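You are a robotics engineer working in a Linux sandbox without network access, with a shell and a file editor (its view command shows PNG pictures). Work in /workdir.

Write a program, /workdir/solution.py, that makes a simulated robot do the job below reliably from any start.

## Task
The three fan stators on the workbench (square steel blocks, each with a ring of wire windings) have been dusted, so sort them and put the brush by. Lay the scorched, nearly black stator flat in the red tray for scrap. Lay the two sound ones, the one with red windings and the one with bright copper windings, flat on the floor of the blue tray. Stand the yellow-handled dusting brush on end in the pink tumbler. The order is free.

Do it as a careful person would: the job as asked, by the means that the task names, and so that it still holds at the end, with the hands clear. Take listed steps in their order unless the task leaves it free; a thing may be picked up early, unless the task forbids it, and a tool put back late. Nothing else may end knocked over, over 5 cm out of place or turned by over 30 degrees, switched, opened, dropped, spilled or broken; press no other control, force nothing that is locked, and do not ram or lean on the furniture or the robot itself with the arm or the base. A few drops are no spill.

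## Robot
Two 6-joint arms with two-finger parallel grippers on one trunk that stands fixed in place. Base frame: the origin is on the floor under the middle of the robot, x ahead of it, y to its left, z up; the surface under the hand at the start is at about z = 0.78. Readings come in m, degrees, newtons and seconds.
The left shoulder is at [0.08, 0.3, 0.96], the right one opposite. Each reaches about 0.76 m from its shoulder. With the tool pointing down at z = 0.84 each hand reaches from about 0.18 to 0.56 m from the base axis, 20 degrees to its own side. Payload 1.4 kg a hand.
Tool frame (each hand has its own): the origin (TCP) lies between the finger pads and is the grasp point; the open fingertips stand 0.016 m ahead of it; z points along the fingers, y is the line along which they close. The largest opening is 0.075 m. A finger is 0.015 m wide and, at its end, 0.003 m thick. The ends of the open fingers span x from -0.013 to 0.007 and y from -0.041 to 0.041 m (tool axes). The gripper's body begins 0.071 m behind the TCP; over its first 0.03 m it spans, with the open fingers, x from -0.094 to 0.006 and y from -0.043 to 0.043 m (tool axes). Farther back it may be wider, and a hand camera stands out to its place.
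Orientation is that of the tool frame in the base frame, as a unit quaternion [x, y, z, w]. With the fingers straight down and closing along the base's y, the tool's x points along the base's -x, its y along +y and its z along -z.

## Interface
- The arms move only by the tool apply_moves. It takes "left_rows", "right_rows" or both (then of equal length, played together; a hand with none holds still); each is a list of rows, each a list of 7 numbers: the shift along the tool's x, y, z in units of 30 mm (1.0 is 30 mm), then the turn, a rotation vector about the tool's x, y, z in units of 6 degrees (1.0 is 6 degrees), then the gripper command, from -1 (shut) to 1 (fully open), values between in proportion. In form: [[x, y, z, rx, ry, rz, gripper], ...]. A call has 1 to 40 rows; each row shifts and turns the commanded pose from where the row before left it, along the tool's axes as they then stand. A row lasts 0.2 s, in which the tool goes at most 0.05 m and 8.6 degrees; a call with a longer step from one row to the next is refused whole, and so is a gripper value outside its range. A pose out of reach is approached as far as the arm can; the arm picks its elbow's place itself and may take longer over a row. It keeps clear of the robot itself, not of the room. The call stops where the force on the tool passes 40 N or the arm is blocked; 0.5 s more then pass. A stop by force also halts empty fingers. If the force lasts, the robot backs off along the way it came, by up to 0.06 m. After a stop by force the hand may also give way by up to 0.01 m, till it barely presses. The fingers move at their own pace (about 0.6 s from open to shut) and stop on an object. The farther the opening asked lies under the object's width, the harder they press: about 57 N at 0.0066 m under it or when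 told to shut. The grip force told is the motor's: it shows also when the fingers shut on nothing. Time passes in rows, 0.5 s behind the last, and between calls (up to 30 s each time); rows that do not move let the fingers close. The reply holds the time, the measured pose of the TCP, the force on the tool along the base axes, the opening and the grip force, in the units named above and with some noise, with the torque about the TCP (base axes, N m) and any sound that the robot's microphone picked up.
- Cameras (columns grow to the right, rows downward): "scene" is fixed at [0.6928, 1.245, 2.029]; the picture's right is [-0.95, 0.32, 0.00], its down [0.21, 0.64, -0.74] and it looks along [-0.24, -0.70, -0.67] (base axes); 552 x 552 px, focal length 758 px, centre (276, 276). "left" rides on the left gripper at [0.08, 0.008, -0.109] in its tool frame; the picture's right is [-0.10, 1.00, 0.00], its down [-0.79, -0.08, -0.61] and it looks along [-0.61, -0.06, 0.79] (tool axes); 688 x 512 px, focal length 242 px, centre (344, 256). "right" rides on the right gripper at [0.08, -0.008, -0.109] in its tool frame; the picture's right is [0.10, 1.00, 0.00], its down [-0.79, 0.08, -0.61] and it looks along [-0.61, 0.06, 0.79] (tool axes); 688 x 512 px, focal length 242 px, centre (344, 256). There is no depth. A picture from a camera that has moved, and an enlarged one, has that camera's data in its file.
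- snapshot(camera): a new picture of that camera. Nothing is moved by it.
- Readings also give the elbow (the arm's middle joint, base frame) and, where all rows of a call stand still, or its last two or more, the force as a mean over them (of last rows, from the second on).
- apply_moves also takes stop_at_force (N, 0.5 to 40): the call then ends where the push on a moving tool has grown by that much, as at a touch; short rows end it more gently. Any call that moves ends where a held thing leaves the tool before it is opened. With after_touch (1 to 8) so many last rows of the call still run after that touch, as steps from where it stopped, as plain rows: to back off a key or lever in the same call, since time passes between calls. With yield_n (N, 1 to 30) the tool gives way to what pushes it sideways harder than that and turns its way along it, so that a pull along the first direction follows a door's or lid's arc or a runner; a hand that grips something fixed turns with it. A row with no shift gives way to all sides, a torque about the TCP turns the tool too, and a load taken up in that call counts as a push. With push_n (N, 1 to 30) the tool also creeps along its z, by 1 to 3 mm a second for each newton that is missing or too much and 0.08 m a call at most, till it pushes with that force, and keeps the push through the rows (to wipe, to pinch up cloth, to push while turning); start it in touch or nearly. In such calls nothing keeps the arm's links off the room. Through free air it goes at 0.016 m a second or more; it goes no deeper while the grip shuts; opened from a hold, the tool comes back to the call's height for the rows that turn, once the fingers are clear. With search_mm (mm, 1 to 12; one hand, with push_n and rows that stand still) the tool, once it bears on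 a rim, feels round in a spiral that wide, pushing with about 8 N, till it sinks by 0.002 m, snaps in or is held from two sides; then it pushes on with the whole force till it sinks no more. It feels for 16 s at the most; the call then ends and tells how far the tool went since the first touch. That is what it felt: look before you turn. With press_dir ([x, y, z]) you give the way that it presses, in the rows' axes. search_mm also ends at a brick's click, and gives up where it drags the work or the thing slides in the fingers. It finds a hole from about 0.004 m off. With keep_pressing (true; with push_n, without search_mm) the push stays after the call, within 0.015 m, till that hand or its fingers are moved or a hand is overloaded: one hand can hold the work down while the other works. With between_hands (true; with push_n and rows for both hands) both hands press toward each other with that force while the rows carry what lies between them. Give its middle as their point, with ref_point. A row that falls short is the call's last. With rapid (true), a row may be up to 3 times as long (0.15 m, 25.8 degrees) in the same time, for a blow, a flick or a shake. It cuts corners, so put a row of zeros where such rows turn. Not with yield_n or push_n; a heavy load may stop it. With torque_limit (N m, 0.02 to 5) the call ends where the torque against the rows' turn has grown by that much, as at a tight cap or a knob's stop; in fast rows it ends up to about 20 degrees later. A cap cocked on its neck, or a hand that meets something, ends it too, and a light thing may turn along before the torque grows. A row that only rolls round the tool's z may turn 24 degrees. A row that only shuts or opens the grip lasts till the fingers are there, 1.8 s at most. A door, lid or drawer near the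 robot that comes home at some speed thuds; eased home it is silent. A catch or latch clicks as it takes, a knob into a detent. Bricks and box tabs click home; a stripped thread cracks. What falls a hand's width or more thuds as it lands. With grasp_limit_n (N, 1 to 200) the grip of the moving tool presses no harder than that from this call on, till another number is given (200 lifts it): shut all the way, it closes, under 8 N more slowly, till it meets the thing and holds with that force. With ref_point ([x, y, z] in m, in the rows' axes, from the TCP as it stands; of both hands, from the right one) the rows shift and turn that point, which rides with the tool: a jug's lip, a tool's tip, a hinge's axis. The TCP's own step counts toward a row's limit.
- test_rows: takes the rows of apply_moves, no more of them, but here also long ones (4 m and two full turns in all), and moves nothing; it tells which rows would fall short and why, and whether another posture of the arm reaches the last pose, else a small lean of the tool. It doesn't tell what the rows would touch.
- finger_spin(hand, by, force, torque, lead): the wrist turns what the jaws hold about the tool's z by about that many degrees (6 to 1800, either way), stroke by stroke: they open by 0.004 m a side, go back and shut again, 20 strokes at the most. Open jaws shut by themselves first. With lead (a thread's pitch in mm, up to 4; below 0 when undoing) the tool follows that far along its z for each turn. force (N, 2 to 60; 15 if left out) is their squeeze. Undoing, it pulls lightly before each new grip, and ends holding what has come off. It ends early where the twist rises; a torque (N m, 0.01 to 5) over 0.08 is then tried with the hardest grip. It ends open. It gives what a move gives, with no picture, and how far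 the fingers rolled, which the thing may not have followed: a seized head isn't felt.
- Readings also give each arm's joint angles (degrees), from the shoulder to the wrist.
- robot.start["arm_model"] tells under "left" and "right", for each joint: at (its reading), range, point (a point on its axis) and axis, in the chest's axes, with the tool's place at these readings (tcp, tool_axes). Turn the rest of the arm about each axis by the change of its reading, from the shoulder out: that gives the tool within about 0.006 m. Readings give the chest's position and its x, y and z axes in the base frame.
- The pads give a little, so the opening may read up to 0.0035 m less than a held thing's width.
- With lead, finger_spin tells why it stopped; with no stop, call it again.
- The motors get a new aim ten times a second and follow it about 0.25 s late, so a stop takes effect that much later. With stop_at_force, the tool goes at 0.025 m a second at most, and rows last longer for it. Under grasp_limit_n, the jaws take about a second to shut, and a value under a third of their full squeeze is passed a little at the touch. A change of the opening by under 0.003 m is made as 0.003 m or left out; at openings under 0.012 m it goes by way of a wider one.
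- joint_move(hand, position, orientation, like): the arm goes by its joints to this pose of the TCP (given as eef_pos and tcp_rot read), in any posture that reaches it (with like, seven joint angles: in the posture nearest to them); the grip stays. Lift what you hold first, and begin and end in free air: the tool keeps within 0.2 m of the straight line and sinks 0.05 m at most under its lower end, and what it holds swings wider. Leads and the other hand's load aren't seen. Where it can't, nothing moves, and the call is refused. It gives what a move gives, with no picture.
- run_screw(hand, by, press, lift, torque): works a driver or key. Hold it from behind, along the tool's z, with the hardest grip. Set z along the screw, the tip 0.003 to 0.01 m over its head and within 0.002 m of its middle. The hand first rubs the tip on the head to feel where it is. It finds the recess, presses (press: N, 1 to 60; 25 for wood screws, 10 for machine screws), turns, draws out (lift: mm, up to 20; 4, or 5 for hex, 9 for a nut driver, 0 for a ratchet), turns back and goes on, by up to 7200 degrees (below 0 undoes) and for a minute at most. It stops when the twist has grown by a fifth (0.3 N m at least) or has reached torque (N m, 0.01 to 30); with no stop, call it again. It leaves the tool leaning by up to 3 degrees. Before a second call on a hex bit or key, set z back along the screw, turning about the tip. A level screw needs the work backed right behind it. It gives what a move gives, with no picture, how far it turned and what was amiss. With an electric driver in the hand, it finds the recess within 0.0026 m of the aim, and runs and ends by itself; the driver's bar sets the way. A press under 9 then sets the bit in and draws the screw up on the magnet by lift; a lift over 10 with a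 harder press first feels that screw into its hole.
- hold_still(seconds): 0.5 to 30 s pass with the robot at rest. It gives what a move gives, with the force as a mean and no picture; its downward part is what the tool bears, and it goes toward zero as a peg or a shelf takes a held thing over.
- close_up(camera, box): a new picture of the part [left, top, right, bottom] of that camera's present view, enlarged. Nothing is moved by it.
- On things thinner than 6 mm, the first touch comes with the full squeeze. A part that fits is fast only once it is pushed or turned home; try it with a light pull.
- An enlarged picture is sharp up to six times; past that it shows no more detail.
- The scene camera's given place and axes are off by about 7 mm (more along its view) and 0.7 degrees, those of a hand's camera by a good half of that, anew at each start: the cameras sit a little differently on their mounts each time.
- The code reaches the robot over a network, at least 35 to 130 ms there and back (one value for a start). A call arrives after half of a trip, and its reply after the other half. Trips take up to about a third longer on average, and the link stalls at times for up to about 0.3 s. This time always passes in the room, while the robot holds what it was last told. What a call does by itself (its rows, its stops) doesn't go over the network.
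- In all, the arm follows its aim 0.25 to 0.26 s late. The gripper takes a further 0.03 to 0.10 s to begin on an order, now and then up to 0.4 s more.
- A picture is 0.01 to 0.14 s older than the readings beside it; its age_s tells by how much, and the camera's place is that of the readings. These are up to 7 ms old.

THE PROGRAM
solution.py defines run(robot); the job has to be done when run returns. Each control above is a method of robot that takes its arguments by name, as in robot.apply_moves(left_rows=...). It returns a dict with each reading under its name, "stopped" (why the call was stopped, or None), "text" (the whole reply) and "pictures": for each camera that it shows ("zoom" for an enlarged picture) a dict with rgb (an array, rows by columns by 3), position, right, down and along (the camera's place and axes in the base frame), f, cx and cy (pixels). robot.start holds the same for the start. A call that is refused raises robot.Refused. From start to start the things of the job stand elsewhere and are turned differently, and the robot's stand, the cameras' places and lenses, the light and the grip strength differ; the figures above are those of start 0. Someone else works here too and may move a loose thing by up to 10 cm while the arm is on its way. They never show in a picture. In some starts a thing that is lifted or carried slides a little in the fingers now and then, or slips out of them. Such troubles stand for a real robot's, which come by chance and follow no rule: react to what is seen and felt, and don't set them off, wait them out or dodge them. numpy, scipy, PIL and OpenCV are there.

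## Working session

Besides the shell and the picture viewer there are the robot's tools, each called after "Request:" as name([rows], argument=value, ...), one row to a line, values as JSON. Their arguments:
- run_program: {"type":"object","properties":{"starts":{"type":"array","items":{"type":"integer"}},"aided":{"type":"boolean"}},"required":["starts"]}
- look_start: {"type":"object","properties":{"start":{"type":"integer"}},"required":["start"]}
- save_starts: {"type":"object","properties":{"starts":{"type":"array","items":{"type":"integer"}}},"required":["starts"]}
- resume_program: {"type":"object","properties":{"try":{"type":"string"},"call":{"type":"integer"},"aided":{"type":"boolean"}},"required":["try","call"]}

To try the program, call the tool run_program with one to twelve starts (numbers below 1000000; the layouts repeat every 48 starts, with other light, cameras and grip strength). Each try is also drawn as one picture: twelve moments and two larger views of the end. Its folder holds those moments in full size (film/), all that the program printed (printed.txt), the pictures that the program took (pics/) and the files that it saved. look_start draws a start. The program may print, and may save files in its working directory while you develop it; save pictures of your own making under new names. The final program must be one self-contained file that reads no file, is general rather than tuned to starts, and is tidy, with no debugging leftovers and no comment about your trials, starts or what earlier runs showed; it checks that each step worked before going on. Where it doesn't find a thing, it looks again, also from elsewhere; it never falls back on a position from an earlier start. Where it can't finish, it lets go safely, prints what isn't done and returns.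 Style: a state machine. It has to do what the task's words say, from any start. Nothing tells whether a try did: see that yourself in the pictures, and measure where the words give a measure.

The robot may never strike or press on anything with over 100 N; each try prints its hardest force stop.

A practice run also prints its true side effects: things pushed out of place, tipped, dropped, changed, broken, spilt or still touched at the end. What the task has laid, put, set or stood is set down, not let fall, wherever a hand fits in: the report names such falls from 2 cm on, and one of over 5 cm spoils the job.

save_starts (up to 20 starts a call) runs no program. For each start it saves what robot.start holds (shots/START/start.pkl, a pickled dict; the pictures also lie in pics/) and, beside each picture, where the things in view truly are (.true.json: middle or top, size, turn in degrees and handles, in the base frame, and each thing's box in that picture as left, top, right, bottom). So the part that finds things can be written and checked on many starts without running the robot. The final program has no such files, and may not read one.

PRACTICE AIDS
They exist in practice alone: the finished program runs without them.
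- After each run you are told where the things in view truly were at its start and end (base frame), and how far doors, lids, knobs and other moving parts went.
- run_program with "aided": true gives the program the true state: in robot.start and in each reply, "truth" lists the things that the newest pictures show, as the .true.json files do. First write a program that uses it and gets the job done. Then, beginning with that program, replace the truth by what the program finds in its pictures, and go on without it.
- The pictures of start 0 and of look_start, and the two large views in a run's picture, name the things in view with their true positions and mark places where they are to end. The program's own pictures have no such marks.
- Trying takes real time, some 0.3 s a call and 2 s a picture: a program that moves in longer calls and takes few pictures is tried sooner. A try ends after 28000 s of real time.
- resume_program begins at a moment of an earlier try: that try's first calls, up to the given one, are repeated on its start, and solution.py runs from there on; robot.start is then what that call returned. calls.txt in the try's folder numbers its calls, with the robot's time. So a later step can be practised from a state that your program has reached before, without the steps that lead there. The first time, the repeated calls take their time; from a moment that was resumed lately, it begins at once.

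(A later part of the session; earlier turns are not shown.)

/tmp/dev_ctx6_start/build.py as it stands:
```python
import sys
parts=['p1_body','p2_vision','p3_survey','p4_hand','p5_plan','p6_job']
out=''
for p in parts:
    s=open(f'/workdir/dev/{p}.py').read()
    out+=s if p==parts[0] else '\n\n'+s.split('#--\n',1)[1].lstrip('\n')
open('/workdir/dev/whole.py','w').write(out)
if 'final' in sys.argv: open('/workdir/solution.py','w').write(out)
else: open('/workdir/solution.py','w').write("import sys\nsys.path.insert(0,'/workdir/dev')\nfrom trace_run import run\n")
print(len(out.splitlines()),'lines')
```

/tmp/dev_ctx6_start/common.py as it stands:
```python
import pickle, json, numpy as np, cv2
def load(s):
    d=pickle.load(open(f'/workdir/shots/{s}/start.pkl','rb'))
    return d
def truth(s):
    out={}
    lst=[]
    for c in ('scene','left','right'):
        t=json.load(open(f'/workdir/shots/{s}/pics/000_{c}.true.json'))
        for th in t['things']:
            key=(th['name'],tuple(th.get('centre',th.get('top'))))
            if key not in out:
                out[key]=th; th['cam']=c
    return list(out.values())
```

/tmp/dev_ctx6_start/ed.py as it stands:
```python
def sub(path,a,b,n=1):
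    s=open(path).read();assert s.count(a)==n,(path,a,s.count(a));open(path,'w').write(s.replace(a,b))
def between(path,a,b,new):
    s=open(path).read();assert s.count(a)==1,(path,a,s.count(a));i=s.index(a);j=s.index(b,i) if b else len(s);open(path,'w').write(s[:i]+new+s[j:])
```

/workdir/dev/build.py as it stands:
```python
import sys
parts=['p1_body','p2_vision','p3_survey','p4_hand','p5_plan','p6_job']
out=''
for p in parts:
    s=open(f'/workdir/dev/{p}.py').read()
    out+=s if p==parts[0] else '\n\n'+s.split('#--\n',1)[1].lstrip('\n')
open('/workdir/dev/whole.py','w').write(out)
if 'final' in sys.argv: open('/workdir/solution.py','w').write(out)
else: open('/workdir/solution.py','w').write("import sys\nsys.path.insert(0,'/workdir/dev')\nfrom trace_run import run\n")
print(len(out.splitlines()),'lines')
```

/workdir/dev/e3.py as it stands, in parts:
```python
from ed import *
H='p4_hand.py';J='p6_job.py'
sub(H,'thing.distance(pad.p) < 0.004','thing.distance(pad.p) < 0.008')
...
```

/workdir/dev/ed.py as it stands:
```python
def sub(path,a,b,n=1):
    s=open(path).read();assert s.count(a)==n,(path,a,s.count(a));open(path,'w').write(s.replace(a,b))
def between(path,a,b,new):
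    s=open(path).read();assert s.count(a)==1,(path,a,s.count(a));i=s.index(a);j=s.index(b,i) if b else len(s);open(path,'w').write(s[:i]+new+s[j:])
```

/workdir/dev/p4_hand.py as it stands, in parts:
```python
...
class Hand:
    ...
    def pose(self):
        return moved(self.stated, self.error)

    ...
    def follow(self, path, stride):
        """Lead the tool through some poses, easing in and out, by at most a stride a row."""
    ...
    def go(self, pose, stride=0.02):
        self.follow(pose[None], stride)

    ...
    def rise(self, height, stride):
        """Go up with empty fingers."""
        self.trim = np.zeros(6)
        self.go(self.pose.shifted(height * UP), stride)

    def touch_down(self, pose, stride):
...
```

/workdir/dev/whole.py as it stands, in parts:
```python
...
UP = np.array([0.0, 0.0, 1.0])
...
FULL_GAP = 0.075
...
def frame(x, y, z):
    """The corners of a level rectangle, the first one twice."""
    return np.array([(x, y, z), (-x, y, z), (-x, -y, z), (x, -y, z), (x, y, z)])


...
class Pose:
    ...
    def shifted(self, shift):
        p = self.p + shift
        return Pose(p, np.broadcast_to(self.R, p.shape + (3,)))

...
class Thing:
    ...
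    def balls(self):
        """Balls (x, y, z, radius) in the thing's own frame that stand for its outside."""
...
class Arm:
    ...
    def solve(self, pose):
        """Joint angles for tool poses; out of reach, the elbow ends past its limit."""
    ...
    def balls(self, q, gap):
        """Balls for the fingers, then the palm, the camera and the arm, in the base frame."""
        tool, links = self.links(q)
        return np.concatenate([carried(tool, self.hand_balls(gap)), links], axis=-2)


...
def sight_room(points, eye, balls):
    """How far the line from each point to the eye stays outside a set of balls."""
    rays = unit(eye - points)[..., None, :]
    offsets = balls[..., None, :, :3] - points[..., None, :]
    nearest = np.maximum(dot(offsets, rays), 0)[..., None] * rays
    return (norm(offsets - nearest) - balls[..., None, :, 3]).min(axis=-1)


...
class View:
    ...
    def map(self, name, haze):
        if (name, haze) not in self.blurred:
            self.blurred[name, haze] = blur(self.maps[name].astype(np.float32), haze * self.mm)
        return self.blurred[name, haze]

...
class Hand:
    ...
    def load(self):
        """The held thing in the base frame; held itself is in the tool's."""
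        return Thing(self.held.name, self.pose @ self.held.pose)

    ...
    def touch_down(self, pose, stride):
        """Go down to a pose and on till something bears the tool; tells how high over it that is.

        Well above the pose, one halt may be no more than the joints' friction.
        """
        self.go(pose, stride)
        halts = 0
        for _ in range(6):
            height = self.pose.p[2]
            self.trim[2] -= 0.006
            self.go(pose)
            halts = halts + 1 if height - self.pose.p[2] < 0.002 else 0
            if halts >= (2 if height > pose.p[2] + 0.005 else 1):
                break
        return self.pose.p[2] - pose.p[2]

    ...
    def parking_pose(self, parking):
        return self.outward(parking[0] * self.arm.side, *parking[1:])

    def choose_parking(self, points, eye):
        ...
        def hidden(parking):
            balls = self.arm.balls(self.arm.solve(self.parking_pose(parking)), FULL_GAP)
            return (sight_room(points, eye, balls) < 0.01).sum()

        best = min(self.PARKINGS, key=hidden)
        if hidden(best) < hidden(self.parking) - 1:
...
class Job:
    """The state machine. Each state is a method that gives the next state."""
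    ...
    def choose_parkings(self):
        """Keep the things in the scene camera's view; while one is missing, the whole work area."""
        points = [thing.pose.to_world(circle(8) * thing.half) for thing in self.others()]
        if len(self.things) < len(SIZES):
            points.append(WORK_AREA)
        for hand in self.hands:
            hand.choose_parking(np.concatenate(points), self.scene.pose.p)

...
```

```bash
cd /workdir/dev; python3 - <<'E'
from ed import *
sub('p4_hand.py','''        """Go up with empty fingers."""
        self.trim = np.zeros(6)
        self.go(self.pose.shifted(height * UP), stride)
''','''        """Go up with empty fingers; a first short leg lets the camera out from under the shoulder."""
        self.trim = np.zeros(6)
        self.follow(self.pose.shifted(np.outer([0.1, 1.0], height * UP)), stride)
''')
E
python3 build.py; awk '$1<=135' /workdir/runs/035_start265/trace.txt | grep -v "fit " | cut -c1-200 | head -50;  awk '$1>=118 && $1<=130' /workdir/runs/035_start250/trace.txt | cut -c1-200; awk '$1>=84 && $1<=104' /workdir/runs/035_start272/trace.txt | cut -c1-200
```

```text
1888 lines
  0   0.0 START
  4  10.2 SURVEY
  5  10.2   cal scene 0.7
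 16  10.2   found scene redtr[1,3] blutr[-3,0] copst[-1,2] redst[-2,-1] scost[-1,2]
 27  17.3   found scene redtr[0,3] blutr[-2,0] scost[-1,2] redst[0,1] copst[-1,1]
 27  17.3 SEARCH
 29  25.8   cal left 1.04
 49  25.8   found left tumtu[-1,-2] redtr[48,13] blutr[-4,54] scost[-1,-2] copst[-4,6] redst[14,-12] brubr[14,-12]
 50  42.0 CHOOSE
 50  42.0   move scorched stator left cost 0.5 lean 0 grip [0,0,4]  to red tray
 50  42.0 APPROACH
 53  51.1   sight scorched stator True err [1,11,-4][1,1,1]
 55  53.4   settle True [1,-2,2][0,0,0] trim [-1,1,-4][1,0,0]
 56  53.4   sight scorched stator True err [1,12,-5][1,1,2]
 57  54.4 GRASP
 62  60.3   gap 0.0619
 62  60.3 LIFT
 63  62.9   STOP stopped in row 7 (left hand): the held thing left the tool; the commanded pose is now the measured o
 63  62.9 RECOVER
 64  64.7 SURVEY
 76  72.5   found scene redtr[0,3] blutr[-2,0] scost[-1,1] redst[0,2] copst[-1,1]
 76  72.5 SEARCH
 76  72.5 CHOOSE
 76  72.5   move red stator right cost 0.9 lean 0 grip [0,0,4]  to blue tray
 76  72.5 APPROACH
 78  82.5   cal right 1.18
 80  83.5   sight red stator True err [-4,-7,-4][1,2,-4]
 86  88.2   sight red stator True err [-2,-7,-6][1,3,-4]
 86  88.2   settle True [-1,0,2][0,-1,0] trim [4,0,3][0,0,0]
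 86  88.2 GRASP
 89  92.7   gap 0.0599
 89  92.7 LIFT
 91  95.7 CARRY
 92  95.7   load True [0,0,0][0,0,0] gap 0.0599 tr [1,1,1]
 93  98.6 AIM
 94  99.6   settle True [-1,0,-6][0,1,0] trim [6,-5,10][-1,-2,0]
 95  99.6   load True [0,0,0][0,0,0] gap 0.0599 tr [3,0,5]
 97  99.6   sight blue tray True err [-6,-4,-3][1,1,-3]
 98  99.6   sight_brush True err [-8,0,-3][1,1,-3] vs truth [-5,-1,2]
100 102.5 SET_DOWN
104 107.5   touch 2 trim -6
104 107.5 RELEASE z [2] true [7,-2,1]
108 111.7   sight red stator True err [-9,-1,-4][2,2,-4]
108 111.7 SURVEY
120 117.3   found scene redtr[0,3] blutr[-2,1] scost[-1,1] redst[0,0] copst[-1,1]
132 123.5   found scene redtr[0,3] blutr[-3,1] scost[-1,1] redst[0,0] copst[-1,1]
132 123.5 SEARCH
132 123.5 CHOOSE
132 123.5   move copper stator right cost 0.8 lean 10 grip [0,0,4]  to blue tray
132 123.5 APPROACH
118 138.6   fit blue tray 0.87 d [0,0,0]
119 138.6   fit blue tray 0.86 d [-8,0,6]
119 138.6   sight blue tray True err [24,0,-8][2,0,-7]
120 138.6   fit copper stator 0.57 d [-6,6,7]
120 138.6   sight_brush True err [18,4,-2][2,0,-7] vs truth [4,-5,4]
121 140.7 SET_DOWN
127 147.0   force [ 2.  3. 28.] q [-96.   0.   0. 144.  29.  88. -27.]
128 147.8   force [ 3.  6. 35.] q [-96.   1.   0. 144.  29.  88. -27.]
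128 147.8   touch 2 trim -24
128 147.8 RELEASE z [2] true [-3,2,1]
 84  95.3   fit copper stator 0.51 d [-1,-1,0]
 84  95.3   fit copper stator 0.53 d [-1,-2,0]
 84  95.3   fit copper stator 0.55 d [-3,-4,-3]
 84  95.3   fit copper stator 0.55 d [-3,-5,-2]
 84  95.3   load True [0,0,0][0,0,0] gap 0.0619 tr [-4,1,3]
 85 100.2 AIM
 86 101.1   settle True [-1,-2,-6][-1,1,0] trim [14,-4,24][-1,-5,0]
 87 101.1   fit copper stator 0.52 d [-1,1,0]
 87 101.1   fit copper stator 0.56 d [-3,2,1]
 87 101.1   fit copper stator 0.56 d [-5,3,-3]
 87 101.1   fit copper stator 0.57 d [-6,3,-2]
 87 101.1   load True [0,0,0][0,0,0] gap 0.0619 tr [3,-9,8]
 88 101.1   fit blue tray 0.91 d [0,0,0]
 89 101.1   fit blue tray 0.95 d [-1,-8,4]
 89 101.1   sight blue tray True err [1,-7,-6][10,1,-5]
 90 101.1   fit copper stator 0.02 d [-4,-3,0]
 90 101.1   sight_brush False err [1,-7,-6][10,1,-5] vs truth [4,-15,2]
 92 103.4   fit copper stator 0.56 d [-1,1,0]
 92 103.4   fit copper stator 0.58 d [-2,2,0]
 92 103.4   fit copper stator 0.56 d [-5,3,-3]
 92 103.4   fit copper stator 0.54 d [-5,3,-6]
 92 103.4   load True [0,0,0][0,0,0] gap 0.0619 tr [5,-12,2]
 93 103.4   fit blue tray 0.92 d [0,0,0]
 94 103.4   fit blue tray 0.96 d [0,3,0]
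 94 103.4   sight blue tray True err [0,-11,-6][10,0,-5]
 95 103.4   fit copper stator 0.23 d [-5,17,11]
 95 103.4   sight_brush False err [0,-11,-6][10,0,-5] vs truth [5,-15,2]
 97 106.1   settle True [-1,1,-4][0,1,0] trim [18,-3,25][-2,-5,0]
 97 106.1 SET_DOWN
102 112.2   touch 4 trim -6
102 112.2 RELEASE z [4] true [-2,15,5]
```

View /workdir/runs/035_start265/film.png

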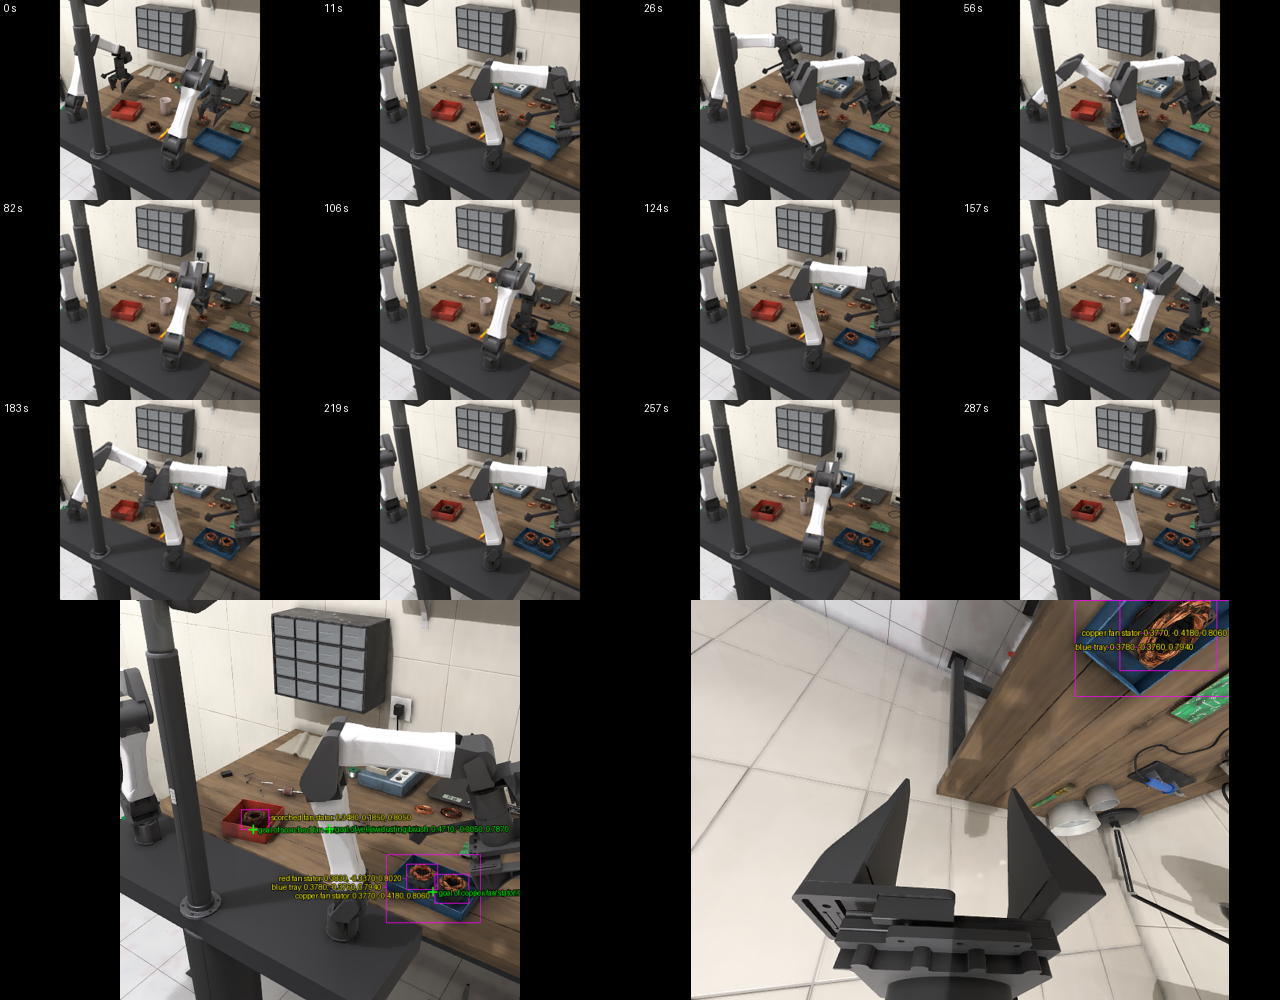

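```bash
cd /workdir/dev; python3 - <<'E'
from ed import *
sub('p4_hand.py','''            balls = self.arm.balls(self.arm.solve(self.parking_pose(parking)), FULL_GAP)
            return (sight_room(points, eye, balls) < 0.01).sum()
''','''            balls = self.arm.balls(self.arm.solve(self.parking_pose(parking)), FULL_GAP)
            upper_arm = np.linspace(np.append(self.arm.base, 0.035), balls[-2], 5)
            return (sight_room(points, eye, np.concatenate([balls, upper_arm])) < 0.01).sum()
''')
sub('p4_hand.py','''            if halts >= (2 if height > pose.p[2] + 0.005 else 1):
                break
''','''            pressing = self.reading[self.name + "_force"][2] > 22
            if pressing or halts >= (2 if height > pose.p[2] + 0.005 else 1):
                break
''')
sub('p1_body.py','''        """Balls for the fingers, then the palm, the camera and the arm, in the base frame."""''','''        """Balls in the base frame: fingers, palm, camera, forearm, one on the upper arm, wrist."""''')
E
python3 build.py; python3 - <<'E'
import pickle,glob,numpy as np,os,sys
sys.path.insert(0,'/workdir/dev')
import whole as W
from common import *
from collections import Counter
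# largest upward force readings in free descents
m=[]
for d in glob.glob('/workdir/runs/03[45]*'):
    F=pickle.load(open(d+'/forces.pkl','rb'))
    m+=[(round(f[2][2]),f[1]) for f in F if f[1] in('approach','aim','aim_brush','carry','survey','lift')]
print(sorted(m)[-8:])
class R: pass
C=Counter()
for s in sorted(map(int,os.listdir('/workdir/shots'))):
    r=R();r.start=load(s);J=W.Job(r);J.choose_parkings()
    C[tuple(h.parking[0] for h in J.hands)]+=1
print(C)
E
```

```text
1890 lines
[(4, 'approach'), (4, 'survey'), (4, 'survey'), (4, 'survey'), (4, 'survey'), (4, 'survey'), (4, 'survey'), (4, 'survey')]
Counter({(70.0, 70.0): 186, (70.0, 120.0): 1, (105.0, 70.0): 1})
```

Request:
run_program(starts=[346,265,274,275,276,277,278,279,280,281,282,283], aided=true)

```text
start 346: the program ran to its end; ended at 545 s after 677 calls; force stops 4, the hardest at 45 N; side effects: red fan stator was let fall 4 cm into its place; picture: runs/037_start346/film.png
truly, at the start (base frame, m): scorched fan stator middle [0.228, -0.199, 0.802], turned 53.0 degrees; red tray top [0.43, -0.136, 0.783], turned -140.0 degrees; red fan stator middle [0.243, -0.425, 0.799], turned -28.0 degrees; blue tray top [0.002, -0.497, 0.783], turned 30.0 degrees; copper fan stator middle [0.385, -0.425, 0.804], turned 93.0 degrees; yellow dusting brush middle [0.201, -0.283, 0.785], turned -41.0 degrees; pink tumbler middle [0.353, -0.268, 0.829], turned -166.0 degrees; red tray middle [0.43, -0.136, 0.805], turned -140.0 degrees; blue tray middle [0.002, -0.497, 0.794], turned 30.0 degrees; hank of copper wire middle [0.403, -0.608, 0.786], turned -125.0 degrees; fan rotor middle [0.578, -0.223, 0.796], turned -115.0 degrees; fan regulator board middle [0.145, -0.675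, 0.788], turned -131.0 degrees; test key middle [0.537, -0.568, 0.832], slid to -0.0 (shut 0.0, open 0.002); stator bolt middle [0.613, -0.118, 0.783], turned -175.0 degrees; tester power key middle [0.573, -0.604, 0.832], slid to -0.0 (shut 0.0, open 0.002)
truly, at the end (base frame, m): scorched fan stator middle [0.43, -0.139, 0.805], turned 40.0 degrees; red tray top [0.43, -0.136, 0.783], turned -140.0 degrees; red fan stator middle [0.306, -0.334, 0.81], turned -31.0 degrees; blue tray top [0.002, -0.497, 0.783], turned 30.0 degrees; copper fan stator middle [-0.032, -0.521, 0.807], turned -152.0 degrees; yellow dusting brush middle [0.201, -0.283, 0.785], turned -41.0 degrees; pink tumbler middle [0.353, -0.268, 0.829], turned -166.0 degrees; fan regulator board middle [0.145, -0.675, 0.788], turned -131.0 degrees; blue tray middle [0.002, -0.497, 0.794], turned 30.0 degrees; hank of copper wire middle [0.403, -0.608, 0.786], turned -125.0 degrees; hank of burnt wire middle [0.368, -0.686, 0.786], turned -125.0 degrees; lead of the bench iron middle [0.195, -0.83, 0.786]; bench scale tare button middle [0.395, -0.756, 0.799], slid to -0.0 (shut 0.0, open 0.002); test key middle [0.537, -0.568, 0.832], slid to -0.0 (shut 0.0, open 0.002); station power key middle [0.339, -0.905, 0.87], slid to -0.0 (shut 0.0, open 0.002); blue soldering iron middle [0.178, -0.949, 0.822], turned -45.0 degrees
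truly, parts that move: test key slides from 0 (shut) to 2 (open) mm: -0 at the start, -0 to -0 on the way, -0 at the end; tester power key slides from 0 (shut) to 2 (open) mm: -0 at the start, -0 to -0 on the way, -0 at the end; station power key slides from 0 (shut) to 2 (open) mm: -0 at the start, -0 to -0 on the way, -0 at the end; bench scale tare button slides from 0 (shut) to 2 (open) mm: -0 at the start, -0 to -0 on the way, -0 at the end
Stopped in CARRY: Stopped('stopped in row 12 (right hand): the held thing left the tool; the commanded pose is now the measured one')
Stopped in CARRY: Stopped('stopped in row 8 (right hand): the held thing left the tool; the commanded pose is now the measured one')
Stopped in GRASP: Stopped('stopped in row 6 (right hand): the force on the tool passed its limit at 44 N (the readings are from after the stop); the commanded pose is now the measured one')
Stopped in GRASP: Stopped('stopped in row 4 (right hand): the force on the tool passed its limit at 44 N (the readings are from after the stop); the commanded pose is now the measured one')
Stopped in GRASP: Stopped('stopped in row 6 (right hand): the force on the tool passed its limit at 42 N (the readings are from after the stop); the commanded pose is now the measured one')
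Stopped in GRASP: Stopped('stopped in row 5 (right hand): the force on the tool passed its limit at 45 N (the readings are from after the stop); the commanded pose is now the measured one')
Not done: the red stator is not in the blue tray; the brush is not in the tumbler
calls 677 t 533.8 real 905 tries {'scorched stator': 1, 'red stator': 1, 'copper stator': 2, 'brush': 8}

start 265: the program ran to its end; ended at 323 s after 332 calls; force stops 0; side effects: none; picture: runs/037_start265/film.png
truly, at the start (base frame, m): scorched fan stator middle [0.301, -0.039, 0.802], turned -34.0 degrees; red tray top [0.345, 0.186, 0.783], turned 15.0 degrees; red fan stator middle [0.515, -0.226, 0.799], turned 11.0 degrees; blue tray top [0.378, -0.376, 0.783], turned 87.0 degrees; copper fan stator middle [0.491, -0.109, 0.804], turned 47.0 degrees; yellow dusting brush middle [0.328, -0.11, 0.785], turned 0.0 degrees; pink tumbler middle [0.471, -0.005, 0.829], turned 70.0 degrees; blue tray middle [0.378, -0.376, 0.794], turned 87.0 degrees; red tray middle [0.345, 0.186, 0.805], turned 15.0 degrees; stator bolt middle [0.517, 0.3, 0.783], turned -130.0 degrees; fan rotor middle [0.567, 0.201, 0.796], turned -70.0 degrees; stator bolt middle [0.585, 0.333, 0.783], turned -60.0 degrees; fan regulator board middle [0.58, -0.425, 0.788], turned -86.0 degrees; fan capacitor middle [0.55, 0.49, 0.787], turned -30.0 degrees; hank of copper wire middle [0.715, -0.195, 0.786], turned -80.0 degrees; hank of burnt wire middle [0.745, -0.275, 0.786], turned -80.0 degrees
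truly, at the end (base frame, m): scorched fan stator middle [0.346, 0.185, 0.805], turned 15.0 degrees; red tray top [0.345, 0.186, 0.783], turned 15.0 degrees; red fan stator middle [0.386, -0.332, 0.802], turned -2.0 degrees; blue tray top [0.378, -0.376, 0.783], turned 87.0 degrees; copper fan stator middle [0.381, -0.419, 0.806], turned -4.0 degrees; yellow dusting brush middle [0.47, 0.01, 0.858], turned 82.0 degrees; pink tumbler middle [0.473, -0.002, 0.829], turned 70.0 degrees; blue tray middle [0.378, -0.376, 0.794], turned 87.0 degrees; fan regulator board middle [0.58, -0.425, 0.788], turned -86.0 degrees
truly, parts that move: bench scale tare button slides from 0 (shut) to 2 (open) mm: -0 at the start, -0 to -0 on the way, -0 at the end; test key slides from 0 (shut) to 2 (open) mm: -0 at the start, -0 to -0 on the way, -0 at the end; tester power key slides from 0 (shut) to 2 (open) mm: -0 at the start, -0 to -0 on the way, -0 at the end
Stopped in CARRY: Stopped('stopped in row 7 (right hand): the held thing left the tool; the commanded pose is now the measured one')
All done.
calls 332 t 322.9 real 371 tries {'scorched stator': 1, 'red stator': 1, 'copper stator': 3, 'brush': 2}

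start 274: the program ran to its end; ended at 355 s after 337 calls; force stops 0; side effects: none; picture: runs/037_start274/film.png
truly, at the start (base frame, m): scorched fan stator middle [0.365, 0.092, 0.802], turned -130.0 degrees; red tray top [0.382, 0.286, 0.783], turned -58.0 degrees; red fan stator middle [0.579, -0.175, 0.799], turned 106.0 degrees; blue tray top [0.356, -0.393, 0.783], turned 110.0 degrees; copper fan stator middle [0.476, -0.135, 0.804], turned -103.0 degrees; yellow dusting brush middle [0.325, -0.064, 0.785], turned -176.0 degrees; pink tumbler middle [0.58, 0.048, 0.829], turned 75.0 degrees; red tray middle [0.382, 0.286, 0.805], turned -58.0 degrees; blue tray middle [0.356, -0.393, 0.794], turned 110.0 degrees; stator bolt middle [0.517, 0.3, 0.783], turned -130.0 degrees; fan rotor middle [0.567, 0.201, 0.796], turned -70.0 degrees; stator bolt middle [0.563, 0.397, 0.783], turned 20.0 degrees; stator bolt middle [0.585, 0.333, 0.783], turned -60.0 degrees; fan regulator board middle [0.58, -0.425, 0.788], turned -86.0 degrees; stator bolt middle [0.599, 0.425, 0.783], turned -15.0 degrees; fan capacitor middle [0.55, 0.49, 0.787], turned -30.0 degrees
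truly, at the end (base frame, m): scorched fan stator middle [0.38, 0.284, 0.805], turned -57.0 degrees; red tray top [0.382, 0.286, 0.783], turned -58.0 degrees; red fan stator middle [0.363, -0.424, 0.802], turned 21.0 degrees; copper fan stator middle [0.338, -0.355, 0.806], turned 110.0 degrees; yellow dusting brush middle [0.572, 0.051, 0.858], turned 173.0 degrees; pink tumbler middle [0.583, 0.046, 0.829], turned 75.0 degrees; blue tray middle [0.356, -0.393, 0.794], turned 110.0 degrees; red tray middle [0.382, 0.286, 0.805], turned -58.0 degrees
truly, parts that move: bench scale tare button slides from 0 (shut) to 2 (open) mm: -0 at the start, -0 to -0 on the way, -0 at the end; test key slides from 0 (shut) to 2 (open) mm: -0 at the start, -0 to -0 on the way, -0 at the end; tester power key slides from 0 (shut) to 2 (open) mm: -0 at the start, -0 to -0 on the way, -0 at the end
Not done: the red stator is not in the blue tray
calls 337 t 341.8 real 446 tries {'scorched stator': 2, 'red stator': 1, 'copper stator': 1, 'brush': 1}

start 275: the program ran to its end; ended at 321 s after 265 calls; force stops 0; side effects: none; picture: runs/037_start275/film.png
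truly, at the start (base frame, m): scorched fan stator middle [0.422, 0.073, 0.802], turned 166.0 degrees; red tray top [0.498, 0.354, 0.783], turned -137.0 degrees; red fan stator middle [0.616, -0.17, 0.799], turned 66.0 degrees; blue tray top [0.429, -0.262, 0.783], turned -82.0 degrees; copper fan stator middle [0.63, -0.053, 0.804], turned 30.0 degrees; yellow dusting brush middle [0.452, -0.056, 0.785], turned 65.0 degrees; pink tumbler middle [0.608, 0.128, 0.829], turned -59.0 degrees; blue tray middle [0.429, -0.262, 0.794], turned -82.0 degrees; red tray middle [0.498, 0.354, 0.805], turned -137.0 degrees; stator bolt middle [0.617, 0.35, 0.783], turned -130.0 degrees; fan rotor middle [0.667, 0.251, 0.796], turned -70.0 degrees; fan regulator board middle [0.68, -0.375, 0.788], turned -86.0 degrees; fan capacitor middle [0.65, 0.54, 0.787], turned -30.0 degrees
truly, at the end (base frame, m): scorched fan stator middle [0.507, 0.351, 0.805], turned -137.0 degrees; red tray top [0.498, 0.354, 0.783], turned -137.0 degrees; red fan stator middle [0.419, -0.236, 0.802], turned 96.0 degrees; blue tray top [0.429, -0.262, 0.783], turned -82.0 degrees; copper fan stator middle [0.433, -0.31, 0.806], turned -79.0 degrees; yellow dusting brush middle [0.623, 0.139, 0.862], turned 38.0 degrees; pink tumbler middle [0.608, 0.128, 0.829], turned -59.0 degrees; red tray middle [0.498, 0.354, 0.805], turned -137.0 degrees
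truly, parts that move: test key slides from 0 (shut) to 2 (open) mm: -0 at the start, -0 to -0 on the way, -0 at the end; bench scale tare button slides from 0 (shut) to 2 (open) mm: -0 at the start, -0 to -0 on the way, -0 at the end; tester power key slides from 0 (shut) to 2 (open) mm: -0 at the start, -0 to -0 on the way, -0 at the end
Stopped in LIFT: Stopped('stopped in row 1 (right hand): the held thing left the tool; the commanded pose is now the measured one')
All done.
calls 265 t 316.2 real 317 tries {'scorched stator': 2, 'red stator': 2, 'copper stator': 1, 'brush': 2}

start 276: the program ran to its end; ended at 275 s after 264 calls; force stops 0; side effects: none; picture: runs/037_start276/film.png
truly, at the start (base frame, m): scorched fan stator middle [0.334, 0.072, 0.802], turned -120.0 degrees; red tray top [0.403, 0.404, 0.783], turned 4.0 degrees; red fan stator middle [0.615, -0.089, 0.799], turned 178.0 degrees; blue tray top [0.425, -0.204, 0.783], turned 58.0 degrees; copper fan stator middle [0.586, 0.017, 0.804], turned -15.0 degrees; yellow dusting brush middle [0.49, 0.028, 0.785], turned 87.0 degrees; pink tumbler middle [0.564, 0.171, 0.829], turned 132.0 degrees; red tray middle [0.403, 0.404, 0.805], turned 4.0 degrees; blue tray middle [0.425, -0.204, 0.794], turned 58.0 degrees; stator bolt middle [0.567, 0.4, 0.783], turned -130.0 degrees; fan rotor middle [0.617, 0.301, 0.796], turned -70.0 degrees; fan regulator board middle [0.63, -0.325, 0.788], turned -86.0 degrees; stator bolt middle [0.635, 0.433, 0.783], turned -60.0 degrees; stator bolt middle [0.613, 0.497, 0.783], turned 20.0 degrees; stator bolt middle [0.649, 0.525, 0.783], turned -15.0 degrees; fan capacitor middle [0.6, 0.59, 0.787], turned -30.0 degrees
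truly, at the end (base frame, m): scorched fan stator middle [0.405, 0.405, 0.805], turned -86.0 degrees; red tray top [0.403, 0.404, 0.783], turned 4.0 degrees; red fan stator middle [0.448, -0.17, 0.802], turned -120.0 degrees; blue tray top [0.425, -0.204, 0.783], turned 58.0 degrees; copper fan stator middle [0.401, -0.242, 0.806], turned 58.0 degrees; yellow dusting brush middle [0.548, 0.168, 0.862], turned -169.0 degrees; pink tumbler middle [0.564, 0.171, 0.829], turned 132.0 degrees; red tray middle [0.403, 0.404, 0.805], turned 4.0 degrees
truly, parts that move: test key slides from 0 (shut) to 2 (open) mm: -0 at the start, -0 to -0 on the way, -0 at the end; tester power key slides from 0 (shut) to 2 (open) mm: -0 at the start, -0 to -0 on the way, -0 at the end; bench scale tare button slides from 0 (shut) to 2 (open) mm: -0 at the start, -0 to -0 on the way, -0 at the end
Stopped in LIFT: Stopped('stopped in row 8 (left hand): the held thing left the tool; the commanded pose is now the measured one')
All done.
calls 264 t 271.5 real 296 tries {'scorched stator': 1, 'red stator': 1, 'brush': 1, 'copper stator': 3}

start 277: the program ran to its end; ended at 432 s after 375 calls; force stops 0; side effects: none; picture: runs/037_start277/film.png
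truly, at the start (base frame, m): scorched fan stator middle [0.435, 0.163, 0.802], turned 13.0 degrees; red tray top [0.492, 0.326, 0.783], turned 38.0 degrees; red fan stator middle [0.685, -0.065, 0.799], turned 52.0 degrees; blue tray top [0.502, -0.17, 0.783], turned -27.0 degrees; copper fan stator middle [0.653, 0.08, 0.804], turned -10.0 degrees; yellow dusting brush middle [0.476, 0.089, 0.785], turned -177.0 degrees; pink tumbler middle [0.671, 0.177, 0.829], turned 171.0 degrees; red tray middle [0.492, 0.326, 0.805], turned 38.0 degrees; blue tray middle [0.502, -0.17, 0.794], turned -27.0 degrees; fan rotor middle [0.717, 0.351, 0.796], turned -70.0 degrees; fan regulator board middle [0.73, -0.275, 0.788], turned -86.0 degrees
truly, at the end (base frame, m): scorched fan stator middle [0.493, 0.323, 0.805], turned 37.0 degrees; red tray top [0.492, 0.326, 0.783], turned 37.0 degrees; red fan stator middle [0.537, -0.191, 0.802], turned -28.0 degrees; blue tray top [0.502, -0.17, 0.783], turned -27.0 degrees; copper fan stator middle [0.46, -0.15, 0.806], turned -29.0 degrees; yellow dusting brush middle [0.653, 0.176, 0.862], turned -175.0 degrees; pink tumbler middle [0.671, 0.177, 0.829], turned 171.0 degrees
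truly, parts that move: test key slides from 0 (shut) to 2 (open) mm: -0 at the start, -0 to -0 on the way, -0 at the end; tester power key slides from 0 (shut) to 2 (open) mm: -0 at the start, -0 to -0 on the way, -0 at the end; bench scale tare button slides from 0 (shut) to 2 (open) mm: -0 at the start, -0 to -0 on the way, -0 at the end
All done.
calls 375 t 428.0 real 427 tries {'scorched stator': 1, 'brush': 3, 'copper stator': 3, 'red stator': 3}

start 278: the program ran to its end; ended at 286 s after 234 calls; force stops 0; side effects: none; picture: runs/037_start278/film.png
truly, at the start (base frame, m): scorched fan stator middle [0.424, 0.045, 0.802], turned 115.0 degrees; red tray top [0.393, 0.238, 0.783], turned 43.0 degrees; red fan stator middle [0.593, -0.212, 0.799], turned 102.0 degrees; blue tray top [0.385, -0.272, 0.783], turned -131.0 degrees; copper fan stator middle [0.562, -0.091, 0.804], turned -20.0 degrees; yellow dusting brush middle [0.36, -0.085, 0.785], turned 175.0 degrees; pink tumbler middle [0.648, 0.043, 0.829], turned 130.0 degrees; blue tray middle [0.385, -0.272, 0.794], turned -131.0 degrees; red tray middle [0.393, 0.238, 0.805], turned 43.0 degrees; stator bolt middle [0.567, 0.3, 0.783], turned -130.0 degrees; fan rotor middle [0.617, 0.201, 0.796], turned -70.0 degrees; stator bolt middle [0.613, 0.397, 0.783], turned 20.0 degrees; stator bolt middle [0.635, 0.333, 0.783], turned -60.0 degrees; fan regulator board middle [0.63, -0.425, 0.788], turned -86.0 degrees; fan capacitor middle [0.6, 0.49, 0.787], turned -30.0 degrees; stator bolt middle [0.649, 0.425, 0.783], turned -15.0 degrees
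truly, at the end (base frame, m): scorched fan stator middle [0.389, 0.245, 0.805], turned 132.0 degrees; red tray top [0.393, 0.238, 0.783], turned 43.0 degrees; red fan stator middle [0.409, -0.243, 0.802], turned 138.0 degrees; blue tray top [0.385, -0.272, 0.783], turned -131.0 degrees; copper fan stator middle [0.351, -0.298, 0.806], turned 47.0 degrees; yellow dusting brush middle [0.636, 0.038, 0.859], turned -123.0 degrees; pink tumbler middle [0.648, 0.043, 0.829], turned 130.0 degrees
truly, parts that move: test key slides from 0 (shut) to 2 (open) mm: -0 at the start, -0 to -0 on the way, -0 at the end; bench scale tare button slides from 0 (shut) to 2 (open) mm: -0 at the start, -0 to -0 on the way, -0 at the end; tester power key slides from 0 (shut) to 2 (open) mm: -0 at the start, -0 to -0 on the way, -0 at the end
All done.
calls 234 t 282.0 real 308 tries {'scorched stator': 2, 'red stator': 1, 'copper stator': 1, 'brush': 2}

start 279: the program ran to its end; ended at 277 s after 260 calls; force stops 0; side effects: none; picture: runs/037_start279/film.png
truly, at the start (base frame, m): scorched fan stator middle [0.388, 0.068, 0.802], turned 141.0 degrees; red tray top [0.426, 0.353, 0.783], turned -26.0 degrees; red fan stator middle [0.648, -0.136, 0.799], turned 24.0 degrees; blue tray top [0.459, -0.293, 0.783], turned 45.0 degrees; copper fan stator middle [0.606, -0.025, 0.804], turned -71.0 degrees; yellow dusting brush middle [0.53, -0.031, 0.785], turned -90.0 degrees; pink tumbler middle [0.54, 0.203, 0.829], turned -95.0 degrees; red tray middle [0.426, 0.353, 0.805], turned -26.0 degrees; blue tray middle [0.459, -0.293, 0.794], turned 45.0 degrees; stator bolt middle [0.617, 0.4, 0.783], turned -130.0 degrees; fan rotor middle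 [0.667, 0.301, 0.796], turned -70.0 degrees; fan regulator board middle [0.68, -0.325, 0.788], turned -86.0 degrees; fan capacitor middle [0.65, 0.59, 0.787], turned -30.0 degrees
truly, at the end (base frame, m): scorched fan stator middle [0.434, 0.35, 0.805], turned 153.0 degrees; red fan stator middle [0.488, -0.264, 0.802], turned 47.0 degrees; blue tray top [0.459, -0.293, 0.783], turned 45.0 degrees; copper fan stator middle [0.429, -0.321, 0.806], turned -46.0 degrees; yellow dusting brush middle [0.532, 0.19, 0.862], turned -124.0 degrees; pink tumbler middle [0.542, 0.205, 0.829], turned -95.0 degrees; red tray middle [0.426, 0.353, 0.805], turned -26.0 degrees
truly, parts that move: test key slides from 0 (shut) to 2 (open) mm: -0 at the start, -0 to -0 on the way, -0 at the end; tester power key slides from 0 (shut) to 2 (open) mm: -0 at the start, -0 to -0 on the way, -0 at the end; bench scale tare button slides from 0 (shut) to 2 (open) mm: -0 at the start, -0 to -0 on the way, -0 at the end; station power key slides from 0 (shut) to 2 (open) mm: -0 at the start, -0 to -0 on the way, -0 at the end
All done.
calls 260 t 272.5 real 294 tries {'scorched stator': 1, 'copper stator': 1, 'red stator': 1, 'brush': 3}

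start 280: the program ran to its end; ended at 225 s after 208 calls; force stops 0; side effects: none; picture: runs/037_start280/film.png
truly, at the start (base frame, m): scorched fan stator middle [0.337, 0.109, 0.802], turned -10.0 degrees; red tray top [0.397, 0.251, 0.783], turned -97.0 degrees; red fan stator middle [0.561, -0.154, 0.799], turned 113.0 degrees; blue tray top [0.379, -0.329, 0.783], turned -106.0 degrees; copper fan stator middle [0.491, 0.03, 0.804], turned 89.0 degrees; yellow dusting brush middle [0.416, -0.072, 0.785], turned -175.0 degrees; pink tumbler middle [0.586, 0.117, 0.829], turned -121.0 degrees; blue tray middle [0.379, -0.329, 0.794], turned -106.0 degrees; red tray middle [0.397, 0.251, 0.805], turned -97.0 degrees; stator bolt middle [0.567, 0.35, 0.783], turned -130.0 degrees; fan rotor middle [0.617, 0.251, 0.796], turned -70.0 degrees; fan regulator board middle [0.63, -0.375, 0.788], turned -86.0 degrees; stator bolt middle [0.635, 0.383, 0.783], turned -60.0 degrees; stator bolt middle [0.613, 0.447, 0.783], turned 20.0 degrees; stator bolt middle [0.649, 0.475, 0.783], turned -15.0 degrees; fan capacitor middle [0.6, 0.54, 0.787], turned -30.0 degrees
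truly, at the end (base frame, m): scorched fan stator middle [0.394, 0.254, 0.805], turned -6.0 degrees; red tray top [0.397, 0.251, 0.783], turned -97.0 degrees; red fan stator middle [0.387, -0.29, 0.802], turned 163.0 degrees; blue tray top [0.379, -0.329, 0.783], turned -106.0 degrees; copper fan stator middle [0.371, -0.37, 0.806], turned -15.0 degrees; yellow dusting brush middle [0.578, 0.125, 0.858], turned 138.0 degrees; pink tumbler middle [0.586, 0.117, 0.829], turned -121.0 degrees; blue tray middle [0.379, -0.329, 0.794], turned -106.0 degrees; red tray middle [0.397, 0.251, 0.805], turned -97.0 degrees
truly, parts that move: test key slides from 0 (shut) to 2 (open) mm: -0 at the start, -0 to -0 on the way, -0 at the end; bench scale tare button slides from 0 (shut) to 2 (open) mm: -0 at the start, -0 to -0 on the way, -0 at the end; tester power key slides from 0 (shut) to 2 (open) mm: -0 at the start, -0 to -0 on the way, -0 at the end
All done.
calls 208 t 221.1 real 250 tries {'scorched stator': 2, 'red stator': 1, 'copper stator': 1, 'brush': 1}

start 281: the program ran to its end; ended at 303 s after 265 calls; force stops 0; side effects: none; picture: runs/037_start281/film.png
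truly, at the start (base frame, m): scorched fan stator middle [0.396, 0.094, 0.802], turned 58.0 degrees; red tray top [0.446, 0.358, 0.783], turned 32.0 degrees; red fan stator middle [0.665, -0.194, 0.799], turned 113.0 degrees; blue tray top [0.431, -0.37, 0.783], turned 16.0 degrees; copper fan stator middle [0.628, 0.032, 0.804], turned 61.0 degrees; yellow dusting brush middle [0.505, -0.056, 0.785], turned 8.0 degrees; pink tumbler middle [0.623, 0.136, 0.829], turned 112.0 degrees; red tray middle [0.446, 0.358, 0.805], turned 32.0 degrees; blue tray middle [0.431, -0.37, 0.794], turned 16.0 degrees; stator bolt middle [0.617, 0.35, 0.783], turned -130.0 degrees; fan rotor middle [0.667, 0.251, 0.796], turned -70.0 degrees; fan regulator board middle [0.68, -0.375, 0.788], turned -86.0 degrees; fan capacitor middle [0.65, 0.54, 0.787], turned -30.0 degrees
truly, at the end (base frame, m): scorched fan stator middle [0.442, 0.357, 0.805], turned 32.0 degrees; red tray top [0.446, 0.358, 0.783], turned 32.0 degrees; red fan stator middle [0.39, -0.382, 0.802], turned 106.0 degrees; blue tray top [0.431, -0.37, 0.783], turned 16.0 degrees; copper fan stator middle [0.475, -0.359, 0.806], turned 17.0 degrees; yellow dusting brush middle [0.613, 0.128, 0.858], turned -154.0 degrees; pink tumbler middle [0.623, 0.136, 0.829], turned 112.0 degrees; blue tray middle [0.431, -0.37, 0.794], turned 16.0 degrees; red tray middle [0.446, 0.358, 0.805], turned 32.0 degrees
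truly, parts that move: test key slides from 0 (shut) to 2 (open) mm: -0 at the start, -0 to -0 on the way, -0 at the end; tester power key slides from 0 (shut) to 2 (open) mm: -0 at the start, -0 to -0 on the way, -0 at the end; bench scale tare button slides from 0 (shut) to 2 (open) mm: -0 at the start, -0 to -0 on the way, -0 at the end
All done.
calls 265 t 298.7 real 304 tries {'scorched stator': 1, 'red stator': 1, 'brush': 2, 'copper stator': 2}

start 282: the program ran to its end; ended at 205 s after 205 calls; force stops 0; side effects: none; picture: runs/037_start282/film.png
truly, at the start (base frame, m): scorched fan stator middle [0.398, 0.004, 0.802], turned 37.0 degrees; red tray top [0.452, 0.283, 0.783], turned 127.0 degrees; red fan stator middle [0.604, -0.205, 0.799], turned -118.0 degrees; blue tray top [0.431, -0.366, 0.783], turned -82.0 degrees; copper fan stator middle [0.621, -0.093, 0.804], turned -84.0 degrees; yellow dusting brush middle [0.44, -0.144, 0.785], turned 34.0 degrees; pink tumbler middle [0.659, 0.065, 0.829], turned -142.0 degrees; red tray middle [0.452, 0.283, 0.805], turned 127.0 degrees; blue tray middle [0.431, -0.366, 0.794], turned -82.0 degrees; stator bolt middle [0.617, 0.3, 0.783], turned -130.0 degrees; fan rotor middle [0.667, 0.201, 0.796], turned -70.0 degrees; stator bolt middle [0.663, 0.397, 0.783], turned 20.0 degrees; stator bolt middle [0.685, 0.333, 0.783], turned -60.0 degrees; fan regulator board middle [0.68, -0.425, 0.788], turned -86.0 degrees; fan capacitor middle [0.65, 0.49, 0.787], turned -30.0 degrees; stator bolt middle [0.699, 0.425, 0.783], turned -15.0 degrees
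truly, at the end (base frame, m): scorched fan stator middle [0.443, 0.28, 0.805], turned 127.0 degrees; red tray top [0.452, 0.283, 0.783], turned 127.0 degrees; red fan stator middle [0.433, -0.407, 0.802], turned -171.0 degrees; blue tray top [0.431, -0.366, 0.783], turned -82.0 degrees; copper fan stator middle [0.425, -0.323, 0.806], turned -171.0 degrees; yellow dusting brush middle [0.673, 0.08, 0.862], turned 49.0 degrees; pink tumbler middle [0.661, 0.066, 0.829], turned -142.0 degrees; blue tray middle [0.431, -0.366, 0.794], turned -82.0 degrees
truly, parts that move: test key slides from 0 (shut) to 2 (open) mm: -0 at the start, -0 to -0 on the way, -0 at the end; bench scale tare button slides from 0 (shut) to 2 (open) mm: -0 at the start, -0 to -0 on the way, -0 at the end; tester power key slides from 0 (shut) to 2 (open) mm: -0 at the start, -0 to -0 on the way, -0 at the end
All done.
calls 205 t 200.5 real 233 tries {'scorched stator': 1, 'red stator': 1, 'copper stator': 1, 'brush': 1}

start 283: the program ran to its end; ended at 207 s after 187 calls; force stops 0; side effects: none; picture: runs/037_start283/film.png
truly, at the start (base frame, m): scorched fan stator middle [0.375, 0.017, 0.802], turned -170.0 degrees; red tray top [0.423, 0.296, 0.783], turned 69.0 degrees; red fan stator middle [0.617, -0.241, 0.799], turned -85.0 degrees; blue tray top [0.402, -0.286, 0.783], turned -133.0 degrees; copper fan stator middle [0.626, -0.032, 0.804], turned 10.0 degrees; yellow dusting brush middle [0.49, -0.087, 0.785], turned -154.0 degrees; pink tumbler middle [0.477, 0.04, 0.829], turned -73.0 degrees; red tray middle [0.423, 0.296, 0.805], turned 69.0 degrees; blue tray middle [0.402, -0.286, 0.794], turned -133.0 degrees; stator bolt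 middle [0.567, 0.3, 0.783], turned -130.0 degrees; fan rotor middle [0.617, 0.201, 0.796], turned -70.0 degrees; stator bolt middle [0.613, 0.397, 0.783], turned 20.0 degrees; stator bolt middle [0.635, 0.333, 0.783], turned -60.0 degrees; fan regulator board middle [0.63, -0.425, 0.788], turned -86.0 degrees; fan capacitor middle [0.6, 0.49, 0.787], turned -30.0 degrees; stator bolt middle [0.649, 0.425, 0.783], turned -15.0 degrees
truly, at the end (base frame, m): scorched fan stator middle [0.427, 0.295, 0.805], turned -155.0 degrees; red tray top [0.423, 0.296, 0.783], turned 69.0 degrees; red fan stator middle [0.431, -0.257, 0.802], turned -42.0 degrees; blue tray top [0.402, -0.286, 0.783], turned -133.0 degrees; copper fan stator middle [0.375, -0.313, 0.806], turned 45.0 degrees; yellow dusting brush middle [0.468, 0.032, 0.863], turned -135.0 degrees; pink tumbler middle [0.477, 0.04, 0.829], turned -73.0 degrees; blue tray middle [0.402, -0.286, 0.794], turned -133.0 degrees; red tray middle [0.423, 0.296, 0.805], turned 69.0 degrees
truly, parts that move: bench scale tare button slides from 0 (shut) to 2 (open) mm: -0 at the start, -0 to -0 on the way, -0 at the end; test key slides from 0 (shut) to 2 (open) mm: -0 at the start, -0 to -0 on the way, -0 at the end; tester power key slides from 0 (shut) to 2 (open) mm: -0 at the start, -0 to -0 on the way, -0 at the end
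All done.
calls 187 t 202.6 real 215 tries {'scorched stator': 1, 'red stator': 1, 'copper stator': 1, 'brush': 1}
```

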